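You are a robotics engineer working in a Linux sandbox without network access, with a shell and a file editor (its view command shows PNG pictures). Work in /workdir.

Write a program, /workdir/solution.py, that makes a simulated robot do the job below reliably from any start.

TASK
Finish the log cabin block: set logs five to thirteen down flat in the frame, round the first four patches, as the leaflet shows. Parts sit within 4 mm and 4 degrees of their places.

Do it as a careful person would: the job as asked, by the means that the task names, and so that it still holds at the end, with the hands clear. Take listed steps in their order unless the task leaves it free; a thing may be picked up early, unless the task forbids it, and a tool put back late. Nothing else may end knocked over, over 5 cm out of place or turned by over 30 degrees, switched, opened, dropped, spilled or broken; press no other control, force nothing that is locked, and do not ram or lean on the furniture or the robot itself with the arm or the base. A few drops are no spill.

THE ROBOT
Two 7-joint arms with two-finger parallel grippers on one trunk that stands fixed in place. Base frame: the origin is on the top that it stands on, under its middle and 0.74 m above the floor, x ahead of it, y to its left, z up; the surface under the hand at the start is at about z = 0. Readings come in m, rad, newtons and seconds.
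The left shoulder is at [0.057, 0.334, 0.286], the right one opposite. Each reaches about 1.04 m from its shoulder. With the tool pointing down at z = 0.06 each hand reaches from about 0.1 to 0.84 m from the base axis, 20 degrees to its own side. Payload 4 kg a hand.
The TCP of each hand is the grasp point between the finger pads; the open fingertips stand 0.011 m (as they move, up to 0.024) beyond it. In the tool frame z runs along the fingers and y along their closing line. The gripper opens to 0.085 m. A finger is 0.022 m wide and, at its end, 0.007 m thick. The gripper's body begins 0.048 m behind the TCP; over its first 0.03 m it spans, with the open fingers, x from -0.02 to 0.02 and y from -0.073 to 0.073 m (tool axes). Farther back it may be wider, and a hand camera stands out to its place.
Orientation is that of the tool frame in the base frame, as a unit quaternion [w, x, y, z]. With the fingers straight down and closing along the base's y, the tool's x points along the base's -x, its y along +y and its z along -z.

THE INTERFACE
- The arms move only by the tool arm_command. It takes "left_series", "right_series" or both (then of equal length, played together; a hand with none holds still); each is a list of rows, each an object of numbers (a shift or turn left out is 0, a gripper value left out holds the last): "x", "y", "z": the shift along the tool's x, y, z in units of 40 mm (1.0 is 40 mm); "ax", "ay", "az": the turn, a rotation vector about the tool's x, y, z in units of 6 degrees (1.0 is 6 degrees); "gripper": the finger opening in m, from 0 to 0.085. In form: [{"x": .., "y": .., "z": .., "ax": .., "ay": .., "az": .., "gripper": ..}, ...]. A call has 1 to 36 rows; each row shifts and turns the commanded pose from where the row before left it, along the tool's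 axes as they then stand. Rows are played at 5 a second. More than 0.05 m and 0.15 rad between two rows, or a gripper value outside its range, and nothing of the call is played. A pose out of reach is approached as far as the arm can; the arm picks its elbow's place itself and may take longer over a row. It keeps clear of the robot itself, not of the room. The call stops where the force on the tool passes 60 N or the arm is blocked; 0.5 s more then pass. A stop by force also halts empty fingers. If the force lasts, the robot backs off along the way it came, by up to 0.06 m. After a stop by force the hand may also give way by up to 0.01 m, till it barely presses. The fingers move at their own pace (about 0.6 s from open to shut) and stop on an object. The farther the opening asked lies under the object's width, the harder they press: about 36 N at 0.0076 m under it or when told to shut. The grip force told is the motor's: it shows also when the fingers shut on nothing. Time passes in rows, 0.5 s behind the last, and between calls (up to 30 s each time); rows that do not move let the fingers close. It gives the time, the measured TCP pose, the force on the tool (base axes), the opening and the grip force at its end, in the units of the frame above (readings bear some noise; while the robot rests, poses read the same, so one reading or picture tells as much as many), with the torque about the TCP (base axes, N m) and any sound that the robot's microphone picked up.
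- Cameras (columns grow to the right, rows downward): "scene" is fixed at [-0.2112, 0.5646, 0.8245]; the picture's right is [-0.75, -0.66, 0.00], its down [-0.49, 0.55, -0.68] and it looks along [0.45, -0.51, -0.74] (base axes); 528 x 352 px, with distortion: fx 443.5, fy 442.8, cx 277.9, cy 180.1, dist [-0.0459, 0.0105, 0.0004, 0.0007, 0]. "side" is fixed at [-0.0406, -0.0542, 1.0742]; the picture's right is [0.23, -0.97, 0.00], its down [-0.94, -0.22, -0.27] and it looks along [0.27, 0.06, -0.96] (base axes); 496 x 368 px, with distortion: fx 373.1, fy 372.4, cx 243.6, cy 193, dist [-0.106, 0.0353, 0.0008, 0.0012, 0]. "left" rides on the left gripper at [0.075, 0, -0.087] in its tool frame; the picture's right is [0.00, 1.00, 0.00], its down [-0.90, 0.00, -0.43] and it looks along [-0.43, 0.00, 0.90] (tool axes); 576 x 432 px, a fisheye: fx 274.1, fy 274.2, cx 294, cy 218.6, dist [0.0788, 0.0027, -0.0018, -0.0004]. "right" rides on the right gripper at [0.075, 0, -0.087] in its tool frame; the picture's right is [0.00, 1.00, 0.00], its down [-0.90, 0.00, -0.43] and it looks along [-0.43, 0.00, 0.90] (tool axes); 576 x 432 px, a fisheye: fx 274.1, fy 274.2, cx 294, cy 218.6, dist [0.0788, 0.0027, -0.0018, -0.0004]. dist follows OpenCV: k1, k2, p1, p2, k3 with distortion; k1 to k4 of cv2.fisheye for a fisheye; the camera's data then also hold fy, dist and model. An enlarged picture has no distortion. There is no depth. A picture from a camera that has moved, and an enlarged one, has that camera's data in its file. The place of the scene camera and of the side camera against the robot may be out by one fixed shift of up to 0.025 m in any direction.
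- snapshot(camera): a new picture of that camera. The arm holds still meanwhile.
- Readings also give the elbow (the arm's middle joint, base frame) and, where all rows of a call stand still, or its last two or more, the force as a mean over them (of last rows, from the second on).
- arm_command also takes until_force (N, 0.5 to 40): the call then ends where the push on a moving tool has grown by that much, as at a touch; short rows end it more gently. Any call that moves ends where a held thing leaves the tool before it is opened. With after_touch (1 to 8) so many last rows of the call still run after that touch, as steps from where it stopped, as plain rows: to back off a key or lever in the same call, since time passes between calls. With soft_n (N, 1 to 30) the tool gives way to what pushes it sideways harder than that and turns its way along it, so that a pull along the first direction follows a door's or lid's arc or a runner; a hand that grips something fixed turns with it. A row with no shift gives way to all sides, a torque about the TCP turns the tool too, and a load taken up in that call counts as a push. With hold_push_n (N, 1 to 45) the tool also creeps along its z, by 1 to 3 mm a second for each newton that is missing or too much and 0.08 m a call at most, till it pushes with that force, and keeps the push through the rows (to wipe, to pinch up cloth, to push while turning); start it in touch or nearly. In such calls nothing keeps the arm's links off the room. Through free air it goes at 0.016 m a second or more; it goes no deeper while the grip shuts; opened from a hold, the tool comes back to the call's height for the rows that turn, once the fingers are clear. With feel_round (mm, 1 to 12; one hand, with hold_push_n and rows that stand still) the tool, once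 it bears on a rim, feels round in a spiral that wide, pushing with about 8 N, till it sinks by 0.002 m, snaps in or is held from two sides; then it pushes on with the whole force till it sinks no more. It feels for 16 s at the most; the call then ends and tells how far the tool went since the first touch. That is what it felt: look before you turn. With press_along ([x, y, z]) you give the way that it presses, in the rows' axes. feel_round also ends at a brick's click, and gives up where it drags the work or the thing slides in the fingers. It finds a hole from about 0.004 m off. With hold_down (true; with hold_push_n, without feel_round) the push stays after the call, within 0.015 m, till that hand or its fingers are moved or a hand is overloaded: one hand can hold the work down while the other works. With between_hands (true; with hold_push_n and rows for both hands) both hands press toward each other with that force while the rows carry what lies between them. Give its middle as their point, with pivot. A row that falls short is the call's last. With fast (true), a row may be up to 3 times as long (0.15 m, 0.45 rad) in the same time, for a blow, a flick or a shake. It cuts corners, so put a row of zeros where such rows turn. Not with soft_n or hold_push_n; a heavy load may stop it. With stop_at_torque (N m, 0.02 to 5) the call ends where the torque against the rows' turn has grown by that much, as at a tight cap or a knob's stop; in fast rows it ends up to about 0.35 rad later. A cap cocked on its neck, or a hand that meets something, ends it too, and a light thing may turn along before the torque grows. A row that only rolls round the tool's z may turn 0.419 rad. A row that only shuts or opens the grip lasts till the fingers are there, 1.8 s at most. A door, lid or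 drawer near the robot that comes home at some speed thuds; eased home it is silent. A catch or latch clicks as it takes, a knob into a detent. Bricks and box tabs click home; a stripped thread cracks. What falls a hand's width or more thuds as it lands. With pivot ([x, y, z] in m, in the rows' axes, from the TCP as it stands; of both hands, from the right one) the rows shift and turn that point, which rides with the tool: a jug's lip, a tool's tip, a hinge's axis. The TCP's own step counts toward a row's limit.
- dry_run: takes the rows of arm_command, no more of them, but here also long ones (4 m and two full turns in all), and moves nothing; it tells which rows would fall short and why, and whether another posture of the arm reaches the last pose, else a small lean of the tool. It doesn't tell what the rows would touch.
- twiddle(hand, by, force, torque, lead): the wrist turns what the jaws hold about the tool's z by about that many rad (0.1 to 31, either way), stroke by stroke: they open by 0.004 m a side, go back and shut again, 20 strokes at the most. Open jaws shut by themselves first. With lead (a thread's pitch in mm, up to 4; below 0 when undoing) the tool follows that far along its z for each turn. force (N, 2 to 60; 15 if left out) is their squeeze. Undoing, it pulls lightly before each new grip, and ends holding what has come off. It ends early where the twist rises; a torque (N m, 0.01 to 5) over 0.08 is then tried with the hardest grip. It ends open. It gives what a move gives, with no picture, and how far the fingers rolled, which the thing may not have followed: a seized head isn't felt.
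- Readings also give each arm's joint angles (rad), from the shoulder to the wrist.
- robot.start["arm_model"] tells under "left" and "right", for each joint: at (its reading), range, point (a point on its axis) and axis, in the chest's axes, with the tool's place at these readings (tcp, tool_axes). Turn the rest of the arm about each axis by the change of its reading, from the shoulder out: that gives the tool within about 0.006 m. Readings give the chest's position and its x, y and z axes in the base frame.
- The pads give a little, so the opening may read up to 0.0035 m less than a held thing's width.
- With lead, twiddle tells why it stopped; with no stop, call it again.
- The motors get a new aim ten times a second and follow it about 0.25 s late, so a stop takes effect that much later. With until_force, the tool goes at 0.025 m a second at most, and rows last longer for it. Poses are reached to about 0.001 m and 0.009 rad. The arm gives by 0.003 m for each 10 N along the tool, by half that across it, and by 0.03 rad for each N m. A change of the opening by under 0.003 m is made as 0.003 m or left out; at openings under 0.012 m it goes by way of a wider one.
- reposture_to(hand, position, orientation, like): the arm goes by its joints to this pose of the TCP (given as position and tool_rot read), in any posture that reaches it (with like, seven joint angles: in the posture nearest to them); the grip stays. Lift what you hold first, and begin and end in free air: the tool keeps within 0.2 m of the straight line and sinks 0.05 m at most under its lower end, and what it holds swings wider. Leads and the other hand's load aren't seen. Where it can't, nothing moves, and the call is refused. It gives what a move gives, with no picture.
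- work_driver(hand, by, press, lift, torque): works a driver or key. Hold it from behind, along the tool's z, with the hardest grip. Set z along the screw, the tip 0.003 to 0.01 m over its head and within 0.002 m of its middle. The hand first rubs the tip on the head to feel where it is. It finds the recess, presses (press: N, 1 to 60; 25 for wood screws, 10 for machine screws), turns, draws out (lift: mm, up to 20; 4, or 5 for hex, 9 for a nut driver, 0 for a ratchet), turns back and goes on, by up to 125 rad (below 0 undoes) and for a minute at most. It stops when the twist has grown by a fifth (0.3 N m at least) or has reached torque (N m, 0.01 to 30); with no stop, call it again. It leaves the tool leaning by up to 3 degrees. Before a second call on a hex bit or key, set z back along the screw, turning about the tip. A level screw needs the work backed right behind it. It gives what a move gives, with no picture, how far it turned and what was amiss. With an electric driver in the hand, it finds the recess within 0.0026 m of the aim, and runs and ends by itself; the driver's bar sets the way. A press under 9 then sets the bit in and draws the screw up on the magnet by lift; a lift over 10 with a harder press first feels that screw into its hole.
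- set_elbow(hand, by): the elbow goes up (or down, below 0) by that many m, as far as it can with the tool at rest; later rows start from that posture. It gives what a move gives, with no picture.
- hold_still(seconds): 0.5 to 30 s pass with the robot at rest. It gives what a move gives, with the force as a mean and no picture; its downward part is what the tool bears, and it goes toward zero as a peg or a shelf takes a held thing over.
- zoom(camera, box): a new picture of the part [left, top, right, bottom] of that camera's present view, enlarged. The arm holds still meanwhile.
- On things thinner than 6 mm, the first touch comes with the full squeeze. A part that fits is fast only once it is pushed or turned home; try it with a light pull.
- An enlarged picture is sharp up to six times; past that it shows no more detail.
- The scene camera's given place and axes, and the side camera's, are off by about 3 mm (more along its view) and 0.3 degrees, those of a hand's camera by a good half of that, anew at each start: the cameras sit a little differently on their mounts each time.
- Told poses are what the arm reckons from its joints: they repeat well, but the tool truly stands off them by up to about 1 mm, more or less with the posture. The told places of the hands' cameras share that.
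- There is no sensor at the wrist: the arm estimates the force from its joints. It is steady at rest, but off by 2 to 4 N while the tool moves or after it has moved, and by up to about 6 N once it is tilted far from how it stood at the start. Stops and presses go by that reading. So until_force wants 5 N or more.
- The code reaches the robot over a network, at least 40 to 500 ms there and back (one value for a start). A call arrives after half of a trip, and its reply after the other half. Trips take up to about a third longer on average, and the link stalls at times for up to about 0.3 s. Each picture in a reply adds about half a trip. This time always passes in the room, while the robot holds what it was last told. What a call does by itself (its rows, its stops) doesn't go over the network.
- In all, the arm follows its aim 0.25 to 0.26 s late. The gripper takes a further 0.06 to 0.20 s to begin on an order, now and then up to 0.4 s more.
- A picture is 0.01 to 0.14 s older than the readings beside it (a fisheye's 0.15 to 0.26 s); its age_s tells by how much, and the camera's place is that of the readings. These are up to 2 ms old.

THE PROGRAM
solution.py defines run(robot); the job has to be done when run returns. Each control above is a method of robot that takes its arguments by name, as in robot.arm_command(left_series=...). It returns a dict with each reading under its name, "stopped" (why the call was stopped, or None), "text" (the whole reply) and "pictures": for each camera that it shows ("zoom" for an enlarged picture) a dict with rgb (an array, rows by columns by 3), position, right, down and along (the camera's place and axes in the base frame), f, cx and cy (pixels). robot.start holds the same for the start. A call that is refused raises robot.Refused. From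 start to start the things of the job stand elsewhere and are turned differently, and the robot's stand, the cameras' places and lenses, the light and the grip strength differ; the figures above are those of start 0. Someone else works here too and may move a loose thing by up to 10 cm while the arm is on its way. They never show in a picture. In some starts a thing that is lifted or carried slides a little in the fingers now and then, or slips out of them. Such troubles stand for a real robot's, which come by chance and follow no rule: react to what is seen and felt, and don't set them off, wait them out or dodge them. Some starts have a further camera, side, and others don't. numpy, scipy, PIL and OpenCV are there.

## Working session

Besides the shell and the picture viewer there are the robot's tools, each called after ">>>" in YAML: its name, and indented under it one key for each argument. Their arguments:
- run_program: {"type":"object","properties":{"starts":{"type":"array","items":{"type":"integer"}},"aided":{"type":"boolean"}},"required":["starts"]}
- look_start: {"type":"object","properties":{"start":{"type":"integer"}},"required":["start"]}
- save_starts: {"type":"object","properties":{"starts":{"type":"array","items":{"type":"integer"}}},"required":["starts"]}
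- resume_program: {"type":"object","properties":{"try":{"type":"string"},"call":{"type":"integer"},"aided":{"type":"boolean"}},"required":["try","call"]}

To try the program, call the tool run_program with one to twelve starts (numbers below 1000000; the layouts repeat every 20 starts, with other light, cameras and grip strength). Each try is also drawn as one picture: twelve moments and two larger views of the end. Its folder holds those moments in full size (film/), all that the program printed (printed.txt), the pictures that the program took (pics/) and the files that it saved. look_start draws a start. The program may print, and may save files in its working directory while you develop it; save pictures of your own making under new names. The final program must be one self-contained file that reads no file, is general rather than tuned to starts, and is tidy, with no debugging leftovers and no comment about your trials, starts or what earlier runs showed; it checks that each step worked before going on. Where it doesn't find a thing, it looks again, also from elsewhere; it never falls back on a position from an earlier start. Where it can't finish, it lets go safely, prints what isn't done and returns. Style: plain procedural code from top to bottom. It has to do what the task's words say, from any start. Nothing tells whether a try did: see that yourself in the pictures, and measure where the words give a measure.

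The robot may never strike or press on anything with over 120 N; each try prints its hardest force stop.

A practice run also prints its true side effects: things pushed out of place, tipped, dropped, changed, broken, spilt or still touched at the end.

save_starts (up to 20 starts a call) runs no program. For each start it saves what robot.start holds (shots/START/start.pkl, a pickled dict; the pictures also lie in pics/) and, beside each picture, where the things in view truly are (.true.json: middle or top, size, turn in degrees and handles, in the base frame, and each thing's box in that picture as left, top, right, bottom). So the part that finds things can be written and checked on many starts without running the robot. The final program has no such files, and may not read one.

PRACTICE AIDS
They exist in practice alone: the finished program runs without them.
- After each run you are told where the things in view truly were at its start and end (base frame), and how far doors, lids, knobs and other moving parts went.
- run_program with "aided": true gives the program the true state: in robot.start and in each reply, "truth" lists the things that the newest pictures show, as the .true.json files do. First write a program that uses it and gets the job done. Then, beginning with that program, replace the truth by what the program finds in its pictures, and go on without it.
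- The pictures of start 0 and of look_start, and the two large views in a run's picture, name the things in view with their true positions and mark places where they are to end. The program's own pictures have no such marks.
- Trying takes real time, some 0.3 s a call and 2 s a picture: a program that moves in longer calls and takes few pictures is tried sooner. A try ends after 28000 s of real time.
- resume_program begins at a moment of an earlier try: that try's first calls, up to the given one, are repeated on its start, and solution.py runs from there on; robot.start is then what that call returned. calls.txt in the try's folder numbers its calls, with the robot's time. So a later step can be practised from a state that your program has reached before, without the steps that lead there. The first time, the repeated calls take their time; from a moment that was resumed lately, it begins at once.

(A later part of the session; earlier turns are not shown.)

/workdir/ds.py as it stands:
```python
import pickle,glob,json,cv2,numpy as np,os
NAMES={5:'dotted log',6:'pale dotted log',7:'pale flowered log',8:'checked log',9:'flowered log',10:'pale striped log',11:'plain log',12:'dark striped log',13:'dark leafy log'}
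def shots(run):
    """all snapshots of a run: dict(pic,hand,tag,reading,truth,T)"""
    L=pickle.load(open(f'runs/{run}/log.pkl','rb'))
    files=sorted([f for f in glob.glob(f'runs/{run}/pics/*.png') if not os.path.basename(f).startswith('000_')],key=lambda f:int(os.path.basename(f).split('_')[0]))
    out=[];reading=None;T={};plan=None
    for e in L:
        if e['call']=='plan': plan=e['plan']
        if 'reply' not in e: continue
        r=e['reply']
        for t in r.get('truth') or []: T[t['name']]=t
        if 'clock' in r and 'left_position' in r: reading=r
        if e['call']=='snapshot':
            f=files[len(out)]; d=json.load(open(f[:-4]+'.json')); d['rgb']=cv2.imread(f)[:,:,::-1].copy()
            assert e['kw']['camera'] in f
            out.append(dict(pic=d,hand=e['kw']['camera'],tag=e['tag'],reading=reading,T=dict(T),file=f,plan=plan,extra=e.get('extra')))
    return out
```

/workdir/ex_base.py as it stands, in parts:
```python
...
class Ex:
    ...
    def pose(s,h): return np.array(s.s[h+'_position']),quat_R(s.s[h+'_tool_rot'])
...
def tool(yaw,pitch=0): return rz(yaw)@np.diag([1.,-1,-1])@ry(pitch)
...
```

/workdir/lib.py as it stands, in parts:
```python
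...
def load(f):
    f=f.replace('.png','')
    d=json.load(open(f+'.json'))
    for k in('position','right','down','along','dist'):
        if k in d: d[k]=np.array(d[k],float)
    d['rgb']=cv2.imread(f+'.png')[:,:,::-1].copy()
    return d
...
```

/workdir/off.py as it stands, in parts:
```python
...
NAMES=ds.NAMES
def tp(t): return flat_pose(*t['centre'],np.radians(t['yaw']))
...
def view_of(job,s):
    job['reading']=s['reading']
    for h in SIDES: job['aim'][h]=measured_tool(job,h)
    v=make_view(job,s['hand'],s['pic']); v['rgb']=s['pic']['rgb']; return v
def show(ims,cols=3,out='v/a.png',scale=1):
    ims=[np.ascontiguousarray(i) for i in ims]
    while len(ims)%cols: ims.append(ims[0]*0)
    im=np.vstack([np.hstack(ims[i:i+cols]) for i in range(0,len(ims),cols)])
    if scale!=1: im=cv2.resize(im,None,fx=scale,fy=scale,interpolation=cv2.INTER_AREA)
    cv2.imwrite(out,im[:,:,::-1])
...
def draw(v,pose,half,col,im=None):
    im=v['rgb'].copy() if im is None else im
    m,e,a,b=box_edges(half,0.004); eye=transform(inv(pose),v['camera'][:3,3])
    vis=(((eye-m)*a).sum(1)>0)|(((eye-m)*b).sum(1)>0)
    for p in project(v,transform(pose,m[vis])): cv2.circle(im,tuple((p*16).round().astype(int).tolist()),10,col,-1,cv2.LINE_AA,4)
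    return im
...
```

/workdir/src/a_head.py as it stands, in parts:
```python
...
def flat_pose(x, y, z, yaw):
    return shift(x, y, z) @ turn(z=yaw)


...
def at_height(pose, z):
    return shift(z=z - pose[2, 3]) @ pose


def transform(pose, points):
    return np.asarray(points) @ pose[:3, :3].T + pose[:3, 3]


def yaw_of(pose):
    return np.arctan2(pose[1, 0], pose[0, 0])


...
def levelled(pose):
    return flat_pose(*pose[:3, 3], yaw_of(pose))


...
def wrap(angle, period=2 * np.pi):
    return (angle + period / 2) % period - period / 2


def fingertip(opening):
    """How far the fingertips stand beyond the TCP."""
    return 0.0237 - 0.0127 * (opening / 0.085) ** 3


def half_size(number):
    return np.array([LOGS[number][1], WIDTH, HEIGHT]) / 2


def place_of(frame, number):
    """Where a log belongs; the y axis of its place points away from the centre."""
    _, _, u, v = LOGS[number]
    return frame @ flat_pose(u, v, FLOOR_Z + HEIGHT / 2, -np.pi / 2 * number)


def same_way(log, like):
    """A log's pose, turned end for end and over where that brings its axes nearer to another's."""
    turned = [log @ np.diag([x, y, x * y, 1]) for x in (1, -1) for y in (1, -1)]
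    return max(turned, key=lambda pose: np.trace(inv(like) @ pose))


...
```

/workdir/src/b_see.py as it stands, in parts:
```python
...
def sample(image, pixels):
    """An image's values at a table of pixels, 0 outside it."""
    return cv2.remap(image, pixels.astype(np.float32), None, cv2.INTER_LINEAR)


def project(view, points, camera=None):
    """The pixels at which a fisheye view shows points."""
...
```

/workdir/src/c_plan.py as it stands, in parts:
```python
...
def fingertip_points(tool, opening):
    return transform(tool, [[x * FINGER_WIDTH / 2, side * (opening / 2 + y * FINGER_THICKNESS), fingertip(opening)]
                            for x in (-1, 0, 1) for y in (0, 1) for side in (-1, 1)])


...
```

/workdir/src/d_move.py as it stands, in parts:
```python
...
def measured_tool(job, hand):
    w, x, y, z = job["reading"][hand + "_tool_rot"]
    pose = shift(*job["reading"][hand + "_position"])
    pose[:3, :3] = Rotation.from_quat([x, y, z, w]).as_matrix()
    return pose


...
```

```bash
cd /workdir && python3 ev2.py 013_start42 5 | cut -c1-170 | head -20; echo; python3 ev2.py 013_start45 5 6 | cut -c1-170 | head -60
```

```text
   plan left off [ 0. -0. 19.] open 0.043 fingers 3.0
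55 p12 5 approach [-0.2 -0.4  0. ] y-0.5 t0 T0 sc 5994 [-2960, 167] q0.98,0.92
68 5 carry<line_up<transfer set_elbow None clock: 181.4 left_position: [0.3269, -0.0506, 0.0808] left_tool_rot: [0.0, -0.016, 1.0, 0.
80 p16 5 inspect<transfer [ 0.4 -0.5  1.3] y0.1 t43 T37 sc 9167 [-2011, 1316] q1.00,0.49
   plan left off [-0.  0. 19.] open 0.043 fingers 3.0
91 p18 5 inspect<approach [-1.4 -0.1  2.5] y0.8 t0 T37 sc 10149 [-3164, 218] q1.00,0.32
   plan left off [-0.  0. 25.] open 0.043 fingers 3.0
100 p20 5 inspect<approach [-1.7 -1.   1.6] y0.1 t44 T37 sc 8365 [-1967, 1163] q1.00,0.49
108 5 grasp<transfer arm_command stopped in row 4 (left hand): the held thing left the tool;  
116 p23 5 inspect<transfer [-0.5 -1.6 -0.5] y0.1 t90 T90 sc 5735 [2169, 2002] q1.00,0.61
   plan right off [-0.  0. 19.] open 0.043 fingers -8.0
133 p27 5 inspect<approach [ 0.5 -0.4 -0.5] y-0.1 t90 T90 sc 6883 [1593, 646] q1.00,0.53
   plan right off [-0.  0. 19.] open 0.043 fingers -7.1
150 p31 5 inspect<approach [ 0.7 -0.4 -0.5] y-0.1 t90 T90 sc 6909 [1643, 639] q1.00,0.51
   plan right off [-0.  0. 19.] open 0.043 fingers -7.6
167 p35 5 inspect<approach [ 0.7 -0.5 -0.5] y-0.1 t90 T90 sc 6843 [1641, 650] q1.00,0.51
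   plan left off [-0.  0. 19.] open 0.043 fingers -7.5
208 p51 5 inspect<approach [-0.5 -1.3 -0.5] y0.1 t90 T90 sc 6660 [1879, 682] q1.00,0.53
   plan right off [-0.  0. 19.] open 0.043 fingers -7.7
225 p55 5 inspect<approach [ 0.7 -0.6 -0.5] y-0.0 t90 T90 sc 6852 [1598, 620] q1.00,0.52

   plan left off [ 0. -0. 19.] open 0.043 fingers 3.0
55 p12 5 approach [ 0.  -0.4  0. ] y-0.7 t0 T0 sc 6017 [-2980, 175] q0.99,0.89
68 p15 5 inspect<transfer [-0.  -0.6  0. ] y-0.1 t0 T0 sc 12204 [-4781, 49] q1.00,0.78
   plan left off [-0.  0. 19.] open 0.037 fingers 2.0
74 p16 5 approach [-0.1 -0.9  0. ] y-0.2 t0 T0 sc 5977 [-2845, 123] q1.00,0.93
80 5 grasp<transfer arm_command stopped in row 6 (left hand): the force on the tool changed  
88 p19 5 inspect<transfer [-0.1 -0.8  0. ] y-0.0 t0 T0 sc 10278 [-4137, 38] q1.00,0.70
   plan left off [ 0. -0. 19.] open 0.037 fingers 2.0
94 p20 5 approach [ 0.4 -1.1  0. ] y-0.0 t0 T0 sc 6022 [-2953, 189] q1.00,0.90
107 5 carry<line_up<transfer set_elbow None clock: 258.1 left_position: [0.316, -0.1099, 0.0807] left_tool_rot: [0.0, 0.088, 0.996, 0.
119 p24 5 inspect<transfer [ 0.1 -0.1  0. ] y-0.1 t0 T0 sc 11434 [-4237, -23] q1.00,0.50
   plan left off [ 0. -0. 19.] open 0.043 fingers 3.0
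128 p26 5 inspect<approach [ 0.6 -0.1  0. ] y-0.2 t0 T0 sc 11333 [-4102, -4] q1.00,0.50
154 p31 5 inspect<transfer [ 1.3 -0.1 -0. ] y-0.2 t0 T0 sc 10418 [-3788, 228] q1.00,0.58
   plan right off [ 0. -0. 19.] open 0.043 fingers 3.0
166 p34 6 approach [ 0.4 -0.   0. ] y-0.6 t0 T0 sc 6258 [-3205, 88] q1.00,1.13
190 p38 6 inspect<transfer [ 0.1 -0.4 -0. ] y-0.4 t0 T0 sc 10048 [-4566, 57] q1.00,1.03
   plan right off [-14.   0.  20.] open 0.043 fingers 3.0
196 p39 6 approach [-0.5 -0.   0. ] y-0.0 t0 T0 sc 6363 [-3197, 270] q1.00,1.25
202 6 grasp<transfer arm_command stopped in row 5 (right hand): the force on the tool changed 
210 p42 6 inspect<transfer [-0.5 -0.2  0. ] y-0.3 t0 T0 sc 10452 [-4802, 93] q1.00,1.13
   plan right off [-12.   0.  19.] open 0.043 fingers 3.0
214 p43 6 approach [-0.4 -0.1  0. ] y-0.4 t0 T0 sc 6453 [-3188, 316] q1.00,1.20
220 6 grasp<transfer arm_command stopped in row 5 (right hand): the force on the tool changed 
228 p46 6 inspect<transfer [-0.3 -0.2  0. ] y-0.4 t0 T0 sc 10590 [-4748, 74] q1.00,1.11
   plan right off [-6.  0. 21.] open 0.043 fingers 3.0
232 p47 6 approach [-0.6 -0.1 -0. ] y-0.1 t0 T0 sc 6015 [-2979, 278] q1.00,1.23
238 6 grasp<transfer arm_command stopped in row 5 (right hand): the force on the tool changed 
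246 p50 6 inspect<transfer [-0.5 -0.1  0. ] y-0.3 t0 T0 sc 10023 [-4575, 99] q1.00,1.11
   plan right off [-14.  -0.  20.] open 0.043 fingers 3.0
252 p51 6 approach [-0.1 -0.1  0. ] y-0.5 t0 T0 sc 6010 [-3093, 90] q1.00,1.02
258 6 grasp<transfer arm_command stopped in row 5 (right hand): the force on the tool changed 
266 p54 6 inspect<transfer [-0.1 -0.5  0. ] y-0.4 t0 T0 sc 10156 [-4664, 55] q1.00,0.97
   plan right off [-12.  -0.  19.] open 0.043 fingers 3.0
270 p55 6 approach [ 0.  -0.3 -0. ] y-0.5 t0 T0 sc 6084 [-3101, 87] q1.00,1.06
276 6 grasp<transfer arm_command stopped in row 5 (right hand): the force on the tool changed 
284 p58 6 inspect<transfer [-0.2 -0.6  0. ] y-0.4 t0 T0 sc 10084 [-4593, 92] q1.00,1.01
   plan left off [-16.  -0.  21.] open 0.043 fingers 3.0
300 p63 6 approach [-0.2 -0.2  0. ] y-0.5 t0 T0 sc 5810 [-3060, 10] q1.00,1.20
306 6 grasp<transfer arm_command stopped in row 5 (left hand): the force on the tool changed  
314 p66 6 inspect<transfer [-0.3 -0.3  0. ] y-0.5 t0 T0 sc 9177 [-4070, 11] q1.00,1.05
   plan left off [-0.  0. 19.] open 0.043 fingers -4.5
325 p68 5 inspect<approach [ 1.2 -0.3  0. ] y-0.0 t0 T0 sc 11323 [-3969, 146] q1.00,0.64
   plan left off [-14.  -0.  20.] open 0.043 fingers 3.0
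331 p69 6 approach [-0.1 -0.2 -0. ] y-0.5 t0 T0 sc 5693 [-2991, 18] q1.00,1.16
337 6 grasp<transfer arm_command stopped in row 5 (left hand): the force on the tool changed  
345 p72 6 inspect<transfer [-0.3 -0.3 -0. ] y-0.5 t0 T0 sc 9192 [-4110, 2] q1.00,1.07
   plan left off [-12.  -0.  19.] open 0.043 fingers 3.0
349 p73 6 approach [-0.4 -0.2  0. ] y-0.5 t0 T0 sc 5842 [-3005, 19] q1.00,1.26
355 6 grasp<transfer arm_command stopped in row 5 (left hand): the force on the tool changed  
363 p76 6 inspect<transfer [-0.3 -0.2  0. ] y-0.5 t0 T0 sc 9456 [-4363, 2] q1.00,1.12
   plan left off [-10.  -0.  19.] open 0.043 fingers 3.0
367 p77 6 approach [-0.3 -0.2  0. ] y-0.6 t0 T0 sc 5907 [-3034, 23] q1.00,1.30
373 6 grasp<transfer arm_command stopped in row 6 (left hand): the force on the tool changed  
381 p80 6 inspect<transfer [-0.3 -0.4  0. ] y-0.4 t0 T0 sc 9566 [-4428, -1] q1.00,1.17
   plan left off [-16.  -0.  21.] open 0.043 fingers 3.0
385 p81 6 approach [-0.4 -0.1 -0. ] y-0.5 t0 T0 sc 5844 [-3090, 30] q1.00,1.21
391 6 grasp<transfer arm_command stopped in row 5 (left hand): the force on the tool changed  
399 p84 6 inspect<transfer [-0.2 -0.2 -0. ] y-0.5 t0 T0 sc 9199 [-4123, 0] q0.99,1.04
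   plan left off [-2.  0. 19.] open 0.043 fingers 3.0
```

```bash
cd /workdir && python3 ev2.py 013_start51 7 | cut -c1-170 | head -30; echo;  python3 ev2.py 013_start53 13 | cut -c1-170 | head -24; echo; python3 ev2.py 013_start49 10 | cut -c1-170 | head -20; cat ds.py
```

```text
   plan left off [ 0. -0. 19.] open 0.043 fingers 3.0
190 p37 7 approach [-0.2  0.2  0. ] y-0.1 t0 T0 sc 8116 [-4027, 250] q1.00,1.37
203 p40 7 inspect<transfer [-0.3  0.8  0. ] y0.0 t0 T0 sc 10150 [-5152, -19] q1.00,1.12
   plan left off [-0.  0. 19.] open 0.043 fingers 3.0
209 p41 7 approach [-0.5  1.4  0. ] y0.0 t0 T0 sc 8117 [-4065, 175] q1.00,1.39
222 7 carry<line_up<transfer set_elbow None clock: 479.6 left_position: [0.3511, 0.0475, 0.0804] left_tool_rot: [0.0, 1.0, 0.017, 0.0]
234 p45 7 inspect<transfer [-0.4  0.6  0. ] y-0.2 t0 T0 sc 1344 [-1351, -5] q1.00,0.78
   plan left off [-20.   0.  19.] open 0.037 fingers 1.4
243 p47 7 inspect<approach [-0.2  0.7  0. ] y-0.0 t0 T0 sc 1665 [-1545, -5] q1.00,0.82
249 7 grasp<transfer arm_command stopped in row 6 (left hand): the force on the tool changed  
257 p50 7 inspect<transfer [0.  0.7 0. ] y0.0 t0 T0 sc 1517 [-1300, -5] q1.00,0.77
   plan left off [-20.  -0.  19.] open 0.037 fingers 1.6
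268 p52 7 inspect<approach [-1.   0.1  0. ] y0.0 t0 T0 sc 1403 [-1378, -2] q1.00,0.76
274 7 grasp<transfer arm_command stopped in row 6 (left hand): the force on the tool changed  
282 p55 7 inspect<transfer [-0.5  0.1  0. ] y-0.0 t0 T0 sc 1498 [-1351, -7] q1.00,0.83
   plan left off [-22.   0.  19.] open 0.037 fingers 1.6
293 p57 7 inspect<approach [-0.4  0.7  0. ] y-0.0 t0 T0 sc 1588 [-1470, -6] q1.00,0.79
299 7 grasp<transfer arm_command stopped in row 6 (left hand): the force on the tool changed  
307 p60 7 inspect<transfer [-0.1  0.6  0. ] y-0.0 t0 T0 sc 1608 [-1343, -6] q1.00,0.83
   plan left off [-18.  -0.  19.] open 0.037 fingers 1.5
318 p62 7 inspect<approach [-0.9 -0.1  0. ] y-0.1 t0 T0 sc 1444 [-1349, -4] q1.00,0.80
324 7 grasp<transfer arm_command stopped in row 6 (left hand): the force on the tool changed  
332 p65 7 inspect<transfer [-0.4  0.1  0. ] y0.0 t0 T0 sc 1514 [-1323, -5] q1.00,0.86
   plan left off [-20.   0.  19.] open 0.037 fingers 1.6
343 p67 7 inspect<approach [0.  0.8 0. ] y-0.0 t0 T0 sc 1664 [-1472, -6] q1.00,0.81
349 7 grasp<transfer arm_command stopped in row 6 (left hand): the force on the tool changed  
357 p70 7 inspect<transfer [0.2 0.5 0. ] y-0.1 t0 T0 sc 1538 [-1328, -7] q1.00,0.79
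   plan left off [-20.  -0.  19.] open 0.037 fingers 1.6
368 p72 7 inspect<approach [-0.7  0.1  0. ] y-0.1 t0 T0 sc 1426 [-1408, -5] q1.00,0.77
374 7 grasp<transfer arm_command stopped in row 6 (left hand): the force on the tool changed  

   plan right off [-20.  -0.  19.] open 0.043 fingers 3.0
641 p122 13 approach [0.3 0.3 0. ] y-0.0 t0 T0 sc 11998 [-6001, 67] q1.00,1.23
665 p126 13 inspect<transfe [-0.3  0.  -0. ] y0.6 t0 T0 sc 18572 [-7398, -4] q0.99,1.03
   plan right off [-20.  -0.  19.] open 0.037 fingers 2.0
674 p128 13 inspect<approac [-0.3  0.1  0. ] y0.5 t0 T0 sc 22760 [-8253, -7] q1.00,0.79
680 13 grasp<transfer arm_command stopped in row 4 (right hand): the force on the tool changed 
688 p131 13 inspect<transfe [-0.2  0.2  0. ] y0.5 t0 T0 sc 18831 [-7618, -10] q1.00,0.85
   plan right off [20.  0. 19.] open 0.037 fingers 1.3
699 p133 13 inspect<approac [-0.4  0.4  0. ] y0.5 t0 T0 sc 22722 [-8325, -12] q1.00,0.77
705 13 grasp<transfer arm_command stopped in row 4 (right hand): the force on the tool changed 
713 p136 13 inspect<transfe [-0.4  0.2  0. ] y0.5 t0 T0 sc 18574 [-7482, -13] q1.00,0.78
   plan right off [-6. -0. 20.] open 0.037 fingers 1.9
724 p138 13 inspect<approac [-0.3  0.1 -0. ] y0.5 t0 T0 sc 22717 [-8900, -5] q1.00,0.79
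730 13 grasp<transfer arm_command stopped in row 5 (right hand): the force on the tool changed 
738 p141 13 inspect<transfe [-0.4  0.2  0. ] y0.5 t0 T0 sc 19026 [-7920, -8] q1.00,0.88
   plan right off [-18.  -0.  19.] open 0.037 fingers 1.3
747 p143 13 inspect<approac [-0.4  0.   0. ] y0.5 t0 T0 sc 22463 [-8518, -4] q1.00,0.80
753 13 grasp<transfer arm_command stopped in row 4 (right hand): the force on the tool changed 
761 p146 13 inspect<transfe [-0.4  0.2  0. ] y0.5 t0 T0 sc 18672 [-7674, -5] q1.00,0.85
   plan right off [-22.  -0.  19.] open 0.037 fingers 1.4
770 p148 13 inspect<approac [-0.2  0.3  0. ] y0.5 t0 T0 sc 23153 [-8211, -5] q1.00,0.83
776 13 grasp<transfer arm_command stopped in row 4 (right hand): the force on the tool changed 
784 p151 13 inspect<transfe [-0.   0.3 -0. ] y0.5 t0 T0 sc 19022 [-7574, 11] q1.00,0.89
   plan right off [-20.  -0.  19.] open 0.037 fingers 1.3

   plan left off [-0.  0. 19.] open 0.043 fingers 3.0
556 p100 10 approach [-0.4  1.   0. ] y-0.4 t0 T0 sc 9879 [-4943, 28] q1.00,1.45
564 10 grasp<transfer arm_command stopped in row 5 (left hand): the held thing left the tool;  
572 p103 10 inspect<transfe [-0.2  0.8  0. ] y-0.5 t0 T0 sc 15534 [-6657, -4] q1.00,1.29
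   plan left off [-0.  0. 19.] open 0.043 fingers 3.0
576 p104 10 approach [0.3 0.5 0. ] y-0.5 t0 T0 sc 9844 [-4920, 41] q1.00,1.49
589 10 carry<line_up<transfer set_elbow None clock: 1098.9 left_position: [0.2682, 0.0266, 0.0798] left_tool_rot: [0.0, 1.0, 0.001, 0.0
601 p108 10 inspect<transfe [-1.3  3.8  0.5] y-0.7 t90 T39 sc 199 [142, 372] q1.00,0.18
   plan left off [ 2. 27. -0.] open 0.028 fingers 2.9
610 p110 10 inspect<approac [-5.8 -0.2 -0.8] y-0.2 t16 T39 sc 325 [373, 889] q1.00,0.56
import pickle,glob,json,cv2,numpy as np,os
NAMES={5:'dotted log',6:'pale dotted log',7:'pale flowered log',8:'checked log',9:'flowered log',10:'pale striped log',11:'plain log',12:'dark striped log',13:'dark leafy log'}
def shots(run):
    """all snapshots of a run: dict(pic,hand,tag,reading,truth,T)"""
    L=pickle.load(open(f'runs/{run}/log.pkl','rb'))
    files=sorted([f for f in glob.glob(f'runs/{run}/pics/*.png') if not os.path.basename(f).startswith('000_')],key=lambda f:int(os.path.basename(f).split('_')[0]))
    out=[];reading=None;T={};plan=None
    for e in L:
        if e['call']=='plan': plan=e['plan']
        if 'reply' not in e: continue
        r=e['reply']
        for t in r.get('truth') or []: T[t['name']]=t
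        if 'clock' in r and 'left_position' in r: reading=r
        if e['call']=='snapshot':
            f=files[len(out)]; d=json.load(open(f[:-4]+'.json')); d['rgb']=cv2.imread(f)[:,:,::-1].copy()
            assert e['kw']['camera'] in f
            out.append(dict(pic=d,hand=e['kw']['camera'],tag=e['tag'],reading=reading,T=dict(T),file=f,plan=plan,extra=e.get('extra')))
    return out
```

```bash
cd /workdir && cat > t15.py <<'E'
from off import *
import glob
for run in sorted(glob.glob('runs/013*')):
    L=pickle.load(open(run+'/log.pkl','rb')); T={}; i=0; n=0; job=None
    for e in L:
        if e['call']=='spy': continue
        i+=1; r=e.get('reply')
        if not r: continue
        job=e.get('extra') or job
        for t in r.get('truth') or []: T[t['name']]=t
        if r.get('stopped') and 'grasp' in e['tag'] and 'force' in r['stopped']:
            n+=1
            if n>3: continue
            h='left' if 'left_series' in e['kw'] else 'right'; k=int(e['tag'].split()[0]); tool=measured_tool({'reading':r},h); P=tp(T[NAMES[k]]); w=r[h+'_width']
            tips=transform(inv(P),fingertip_points(tool,w)); F=at_height(tp(T['block frame']),0)
            ft=transform(inv(F),fingertip_points(tool,w))
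            print(run[5:],i,k,r['stopped'][15:90],'F',r[h+'_force'],'w',w,'\n    tips in log: x',(tips[:,0].mean()*1e3).round(1),'y',np.round(np.unique((tips[:,1]*1e3).round())),'z',(tips[:,2].min()*1e3).round(1),'abs z',(ft[:,2].min()*1e3).round(1),'log z',P[2,3], 'in frame',(ft[:,:2].min(0)*1e3).round(),(ft[:,:2].max(0)*1e3).round(),'tilt',np.degrees(np.arccos(-tool[2,2])).round())
E
python3 t15.py
```

```text
013_start45 80 5 6 (left hand): the force on the tool changed by as much as was asked; the c F [-1.7, -1.3, 0.2] w 0.0373 
    tips in log: x 0.5 y [-26. -19.  19.  26.] z -0.6 abs z 15.4 log z 0.016 in frame [-256.   16.] [-233.   68.] tilt 0.0
013_start45 202 6 5 (right hand): the force on the tool changed by as much as was asked; the  F [0.6, -0.8, 1.2] w 0.0437 
    tips in log: x -14.2 y [-29. -22.  22.  29.] z 12.0 abs z 20.0 log z 0.008 in frame [ -37. -195.] [  -1. -134.] tilt 10.0
013_start45 220 6 5 (right hand): the force on the tool changed by as much as was asked; the  F [-0.2, -1.7, 1.7] w 0.0437 
    tips in log: x -11.9 y [-29. -22.  22.  29.] z 12.4 abs z 20.4 log z 0.008 in frame [ -39. -196.] [  -4. -134.] tilt 5.0
013_start48 319 8 6 (left hand): the force on the tool changed by as much as was asked; the c F [-2.6, 2.1, 0.9] w 0.0367 
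    tips in log: x 37.9 y [-26. -19.  17.  18.  24.  25.] z 2.4 abs z 28.4 log z 0.026 in frame [-7. 52.] [ 20. 105.] tilt 0.0
013_start48 342 8 6 (left hand): the force on the tool changed by as much as was asked; the c F [-1.1, 1.3, 1.2] w 0.0375 
    tips in log: x 38.7 y [-26. -19.  19.  26.] z 1.7 abs z 27.7 log z 0.026 in frame [-6. 52.] [ 21. 106.] tilt 5.0
013_start48 365 8 6 (left hand): the force on the tool changed by as much as was asked; the c F [0.8, 0.4, -0.7] w 0.0364 
    tips in log: x 39.4 y [-25. -18.  19.  26.] z -0.1 abs z 25.9 log z 0.026 in frame [-5. 54.] [ 21. 106.] tilt 5.0
013_start51 249 7 6 (left hand): the force on the tool changed by as much as was asked; the c F [0.3, -0.4, -1.3] w 0.0372 
    tips in log: x 21.3 y [-25. -18.  19.  26.] z 2.3 abs z 28.3 log z 0.026 in frame [-106.  -31.] [-53.  -3.] tilt nan
013_start51 274 7 6 (left hand): the force on the tool changed by as much as was asked; the c F [-2.6, 0.7, -0.3] w 0.0364 
    tips in log: x 19.0 y [-26. -25. -19. -18.  18.  25.] z 0.9 abs z 26.9 log z 0.026 in frame [-106.  -29.] [-53.  -1.] tilt 0.0
013_start51 299 7 6 (left hand): the force on the tool changed by as much as was asked; the c F [-0.5, -0.2, -0.6] w 0.0376 
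    tips in log: x 21.1 y [-25. -18.  20.  27.] z 1.1 abs z 27.1 log z 0.026 in frame [-106.  -31.] [-52.  -3.] tilt 5.0
013_start53 680 13 4 (right hand): the force on the tool changed by as much as was asked; the  F [0.3, -1.2, 3.8] w 0.0368 
    tips in log: x 19.7 y [-26. -19.  18.  25.] z 13.2 abs z 21.2 log z 0.008 in frame [135.  29.] [186.  52.] tilt 0.0
013_start53 705 13 4 (right hand): the force on the tool changed by as much as was asked; the  F [-0.5, -1.6, 3.0] w 0.0372 
    tips in log: x -19.8 y [-25. -18.  19.  26.] z 13.2 abs z 21.2 log z 0.008 in frame [134. -10.] [185.  12.] tilt 0.0
013_start53 730 13 5 (right hand): the force on the tool changed by as much as was asked; the  F [0.3, -0.3, 0.7] w 0.0376 
    tips in log: x 5.6 y [-25. -18.  19.  26.] z 12.3 abs z 20.3 log z 0.008 in frame [133.  15.] [185.  38.] tilt 10.0/workdir/t15.py:17: RuntimeWarning: invalid value encountered in arccos
  print(run[5:],i,k,r['stopped'][15:90],'F',r[h+'_force'],'w',w,'\n    tips in log: x',(tips[:,0].mean()*1e3).round(1),'y',np.round(np.unique((tips[:,1]*1e3).round())),'z',(tips[:,2].min()*1e3).round(1),'abs z',(ft[:,2].min()*1e3).round(1),'log z',P[2,3], 'in frame',(ft[:,:2].min(0)*1e3).round(),(ft[:,:2].max(0)*1e3).round(),'tilt',np.degrees(np.arccos(-tool[2,2])).round())
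```

```bash
cd /workdir && cat > t16.py <<'E'
from off import *
S=ds.shots('013_start45')
s=S[12]; job=dict(s['extra']); v=view_of(job,s); h=s['hand']; w=s['reading'][h+'_width']; print(w,s['tag'])
tool=measured_tool(job,h); ims=[]
for x in (0.011,0.0):
    ys,zs=np.meshgrid(np.arange(-0.075,0.075,0.00025),np.arange(0.035,-0.06,-0.00025))
    pts=transform(tool,np.dstack([0*ys+x,ys,zs])); im=sample(np.ascontiguousarray(v['rgb']),project(v,pts))
    im=(255*(im/255.)**0.6).astype(np.uint8)
    for d in range(0,60,10):
        r=int((0.035-(fingertip(w)-d/1e3))/0.00025); cv2.line(im,(0,r),(600,r),(255,255,0),1)
    for d in (0,7,12,17,22,27):
        for sg in(-1,1):
            c=int((0.075+sg*(w/2+d/1e3))/0.00025); cv2.line(im,(c,0),(c,380),(255,0,255),1)
    ims.append(im)
show(ims[:1],1,scale=1.6)
E
python3 t16.py
```

```text
0.0437 5 approach
```

View /workdir/v/a.png

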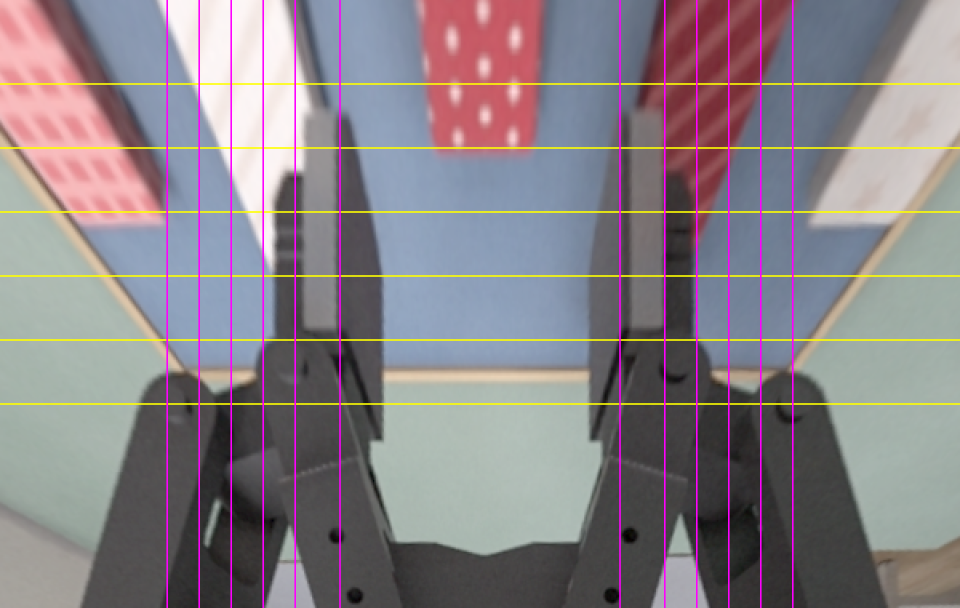

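```bash
cd /workdir && cat > ev3.py <<'E'
"""one line per inspect: true pose in place axes, and the fit's error; plus actions in between"""
import sys,glob,pickle,numpy as np,os
exec(open('src/a_head.py').read())
from ds import NAMES
np.set_printoptions(precision=0,suppress=True,linewidth=170)
def tp(t): return flat_pose(*t['centre'],np.radians(t['yaw']))
lim=int(os.environ.get('LIM',5)); only=[int(a) for a in sys.argv[2:]]
for run in sorted(glob.glob(f'runs/{sys.argv[1]}*')):
    if not os.path.exists(run+'/log.pkl'): continue
    L=pickle.load(open(run+'/log.pkl','rb')); T={}; tag=''; i=0; pic=0; acts=[]; lines={}
    for e in L:
        r=e.get('reply')
        if e['call']!='spy':
            i+=1; tag=e['tag']; pic+=e['call']=='snapshot'
            for k,s in(('survey','Sv'),('grasp','G'),('set_in','In'),('set_aside','As'),('slide','Sl'),('nudge','Nu')):
                if k in tag and 'inspect' not in tag and s not in acts: acts.append(s)
        if r:
            for t in r.get('truth') or []: T[t['name']]=t
            if r.get('stopped') and 'left the tool' in r['stopped']: acts.append('SLIP')
            elif r.get('stopped') and 'slide' not in tag: acts.append('stop')
        if e['call']=='spy' and e['tag']=='resting_pose':
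            n=e['args'][0]; x=e['result']; t=T[NAMES[n]]; P=place_of(at_height(tp(T['block frame']),0),n); D=inv(P)@same_way(tp(t),P); tl=min(t['tilt'],180-t['tilt'])
            if x is None: f='NONE'
            else:
                E=inv(tp(t))@levelled(x); ft=np.degrees(np.arccos(min(1,abs(x[2,2])))); d=norm(E[:3,3])*1e3; y=abs(np.degrees(wrap(yaw_of(E),np.pi)))
                f='' if d<2 and y<1.5 and abs(ft-tl)<4 else f'FIT{d:.0f}/{y:.0f}/t{ft:.0f}'
            if 'inspect' in tag or f:
                if acts or f: lines.setdefault(n,[]).append(f"{'+'.join(acts)}>[{i}p{pic-1}]{D[0,3]*1e3:.0f},{D[1,3]*1e3:.0f},{D[2,3]*1e3:.0f} y{np.degrees(yaw_of(D)):.0f}"+(f" T{tl}" if tl else '')+(' '+f if f else ''))
                acts=[]
    print(run[5:])
    for n,l in lines.items():
        if not only or n in only: print(' ',n,' | '.join(l[:lim]),'...' if len(l)>lim else '')
E
python3 ev3.py 013 | cut -c1-330; LIM=30 python3 ev3.py 013_start45 9 8 7
```

```text
013_start42
  5 Sv+G>[80p16]-5,-2,7 y-0 T37 FIT1/0/t43 | >[91p18]-5,-2,7 y-0 T37 FIT3/1/t0 | >[100p20]-5,-2,7 y-0 T37 FIT3/0/t44 | G+SLIP>[116p23]-5,-1,8 y-0 T90 | Sv>[133p27]-5,-1,8 y-0 T90 ...
013_start45
  5 Sv+G>[68p15]-42,-280,-10 y89 | G+stop>[88p19]-42,-280,-10 y89 | G>[119p24]2,25,0 y-10 | G+In>[154p31]-1,0,0 y-0 
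  6 Sv+G>[190p38]33,101,-18 y15 | G+stop>[210p42]33,101,-18 y15 | G+stop>[228p46]33,101,-18 y15 | G+stop>[246p50]33,101,-18 y15 | G+stop>[266p54]33,101,-18 y15 ...
  7 Sv>[579p116]-80,235,-10 y90 FIT6/0/t8 | G>[611p122]-2,1,0 y1 
  8 Sv+G>[647p129]-29,-31,16 y16 | G+In>[682p136]-1,-1,0 y-0 
  9 Sv+G>[719p143]9,19,5 y14 T22 FIT1/0/t16 | >[730p145]9,19,5 y14 T22 FIT1/0/t17 | G+In>[756p150]1,3,0 y2 | Sl>[780p154]1,2,0 y2 FIT8/0/t38 | Sl>[817p160]1,2,0 y2 ...
013_start48
  5 Sv+G>[79p16]5,-26,16 y-6 | G+In>[116p23]-1,-1,0 y-0 
  6 Sv+G>[141p29]-278,-37,-10 y12 | G>[169p34]-2,7,0 y-2 | Sl>[195p38]-0,3,0 y-1 
  7 Sv+G>[231p45]-13,23,0 y2 FIT2/0/t0 | G+In>[266p52]-0,-0,0 y-0 
  8 Sv+G>[302p59]-15,8,0 y6 | G+stop>[327p64]-15,8,0 y6 | G+stop>[350p69]-15,8,0 y6 | G+stop>[373p74]-15,8,0 y6 | G+In>[410p81]2,1,0 y-0 
  9 Sv+G>[446p88]-25,-67,16 y-14 | G+In>[482p95]-0,1,0 y-0 
  10 Sv+G>[518p102]74,-19,16 y-42 | G+In>[553p109]1,0,0 y-0 
  11 Sv+G>[590p116]-36,-64,16 y10 | G+In>[625p123]-0,-1,0 y-0 
  12 Sv+G>[661p130]5,1,0 y-0 FIT4/0/t14 | >[672p132]5,1,0 y-0 FIT4/0/t16 | Sl>[687p134]0,1,0 y-0 FIT2/0/t0 
  13 Sv+G>[723p141]-0,0,0 y0 
013_start49
  5 Sv+G>[79p16]8,7,0 y2 | Sl>[105p20]4,2,0 y-0 | Sl>[131p24]3,1,0 y-1 
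  6 Sv+G>[167p31]-22,-30,16 y-16 | G+In>[204p38]0,3,0 y-2 | Sl>[228p42]-1,1,0 y-1 
  7 Sv+G>[265p49]1,3,0 y2 | >[274p51]1,3,0 y2 FIT3/0/t0 | Sl>[289p53]2,1,0 y-0 
  8 Sv+G>[326p60]53,-56,16 y-29 | G+In>[361p67]-1,2,0 y-4 | Sl>[385p71]6,1,0 y-4 | Sl>[411p75]4,1,0 y-3 | Sl>[437p79]1,1,0 y-2 
  9 Sv+Sl>[464p84]309,148,-18 y-0 | G>[494p89]-6,8,0 y2 | Sl>[518p93]-3,2,0 y-0 | Sl>[544p97]-1,1,0 y-0 
  10 Sv+G+SLIP>[572p103]-171,-145,-18 y-87 | G>[601p108]4,-1,7 y1 T39 FIT4/1/t90 | >[610p110]4,-1,7 y1 T39 FIT6/0/t16 
013_start51
  5 Sv+G>[79p16]-23,-28,16 y10 | G+In>[116p23]-2,-0,0 y1 
  6 Sv+G>[152p30]2,4,0 y-0 | Sl>[178p34]1,-0,0 y-0 
  7 Sv+G>[203p40]164,303,-10 y72 | G>[234p45]20,11,0 y-7 | G+stop>[257p50]20,11,0 y-7 | G+stop>[282p55]20,11,0 y-7 | G+stop>[307p60]20,11,0 y-7 ...
013_start53
  5 Sv+G>[79p16]24,29,0 y14 | G+In>[115p23]-1,-1,0 y1 
  6 Sv+G>[151p30]10,8,0 y-5 | Sl>[177p34]2,0,0 y-0 
  7 Sv+G>[214p41]12,26,0 y1 | G+In>[249p48]-0,1,0 y-0 
  8 Sv+G>[285p55]-23,104,-18 y13 | G+In>[315p61]-0,1,0 y1 
  9 Sv+G>[354p68]-8,4,0 y-1 | Sl>[380p72]-1,2,0 y-1 | Sl>[406p76]-1,1,0 y-1 
  10 Sv+G>[442p83]-26,-15,16 y32 T8 | G+In>[477p90]-0,-1,0 y-0 
  11 Sv+G>[514p97]-0,2,4 y1 T20 FIT4/0/t12 | Sl>[551p103]-0,-0,0 y-0 
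  12 Sv+G>[587p110]-64,-58,16 y29 | G+In>[629p119]-0,-0,0 y-0 
  13 Sv+G>[665p126]-21,61,-18 y0 | G+stop>[688p131]-21,61,-18 y0 | G+stop>[713p136]-21,61,-18 y0 | G+stop>[738p141]-21,61,-18 y0 | G+stop>[761p146]-21,61,-18 y0 ...
013_start45
  7 Sv>[579p116]-80,235,-10 y90 FIT6/0/t8 | G>[611p122]-2,1,0 y1 
  8 Sv+G>[647p129]-29,-31,16 y16 | G+In>[682p136]-1,-1,0 y-0 
  9 Sv+G>[719p143]9,19,5 y14 T22 FIT1/0/t16 | >[730p145]9,19,5 y14 T22 FIT1/0/t17 | G+In>[756p150]1,3,0 y2 | Sl>[780p154]1,2,0 y2 FIT8/0/t38 | Sl>[817p160]1,2,0 y2 | Sl>[843p164]1,2,0 y2 | Sl>[869p168]1,2,0 y2 | Sl>[895p172]0,14,0 y2 | G+In>[988p191]0,2,0 y3 | Sl>[1012p195]1,2,0 y3 | Sl>[1038p199]1,1,0 y3 | Sl>[1064p203]1,1,0 y2 FIT13/1/t39 | Sl>[1101p209]1,1,0 y2 FIT9/0/t37 | Sl>[1138p215]1,1,0 y2 
```

```bash
cd /workdir && cat > cases.py <<'E'
"""collect all resting_pose calls (views + job + truth) of logged runs into cases/*.pkl"""
from off import *
import glob,os
os.makedirs('cases',exist_ok=True)
for run in sorted(sum((glob.glob(f'runs/{a}*') for a in sys.argv[1:]),[])):
    if not os.path.exists(run+'/log.pkl'): continue
    name=run[5:]; S=ds.shots(name); L=pickle.load(open(run+'/log.pkl','rb')); pic=0; tag=''; frame=None; seen=set()
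    for e in L:
        if e['call']!='spy':
            tag=e['tag']; pic+=e['call']=='snapshot' and 'reply' in e
            if e['call']=='snapshot': frame=None
        elif e['tag']=='fit_frame' and e['result'][2]>0.45: frame=at_height(levelled(e['result'][0]),0)
        elif e['tag']=='resting_pose':
            n,guess,reach=e['args']; ss=S[pic-2:pic] if 'inspect' in tag else S[pic-1:pic]; t=ss[-1]['T'][NAMES[n]]
            key=(n,len(ss),tuple(t['centre']),t['tilt'],'transfer' in tag)
            if key in seen: continue
            seen.add(key); job=dict(ss[-1]['extra']); job['logs']=dict(job['logs']); job['logs'].pop(n,None)
            if frame is not None: job['frame']=frame
            pickle.dump(dict(job=job,shots=[dict(pic=s['pic'],hand=s['hand'],reading=s['reading']) for s in ss],n=n,guess=guess,reach=reach,t=t,T=ss[-1]['T'],got=e['result'],tag=tag),open(f'cases/{name[:3]}_{name[9:]}_{pic-1:03d}.pkl','wb'))
E
python3 cases.py 011 013; ls cases | wc -l; nproc; cat > cv.py <<'E'
from off import *
def load(name):
    c=pickle.load(open(f'cases/{name}.pkl','rb')); c['V']=[view_of(c['job'],s) for s in c['shots']]; return c
def crop(v,im,pose,r=110,k=2):
    p=project(v,pose[None,:3,3])[0].round().astype(int); im=cv2.copyMakeBorder(im,r,r,r,r,0)
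    return cv2.resize(im[p[1]:p[1]+2*r,p[0]:p[0]+2*r],None,fx=k,fy=k,interpolation=cv2.INTER_CUBIC)
if __name__=='__main__':
    ims=[]
    for name in sys.argv[1:]:
        c=load(name); P=tp(c['t'])
        for v in c['V']:
            ims.append(crop(v,v['rgb'],P,k=1.6))
            ims.append(crop(v,draw(v,c['got'],half_size(c['n']),(0,0,255)) if c['got'] is not None else v['rgb'],P,k=1.6))
    show(ims,4)
E
python3 cv.py 013_45_154 013_48_130 013_49_108
```

```text
199
2
```

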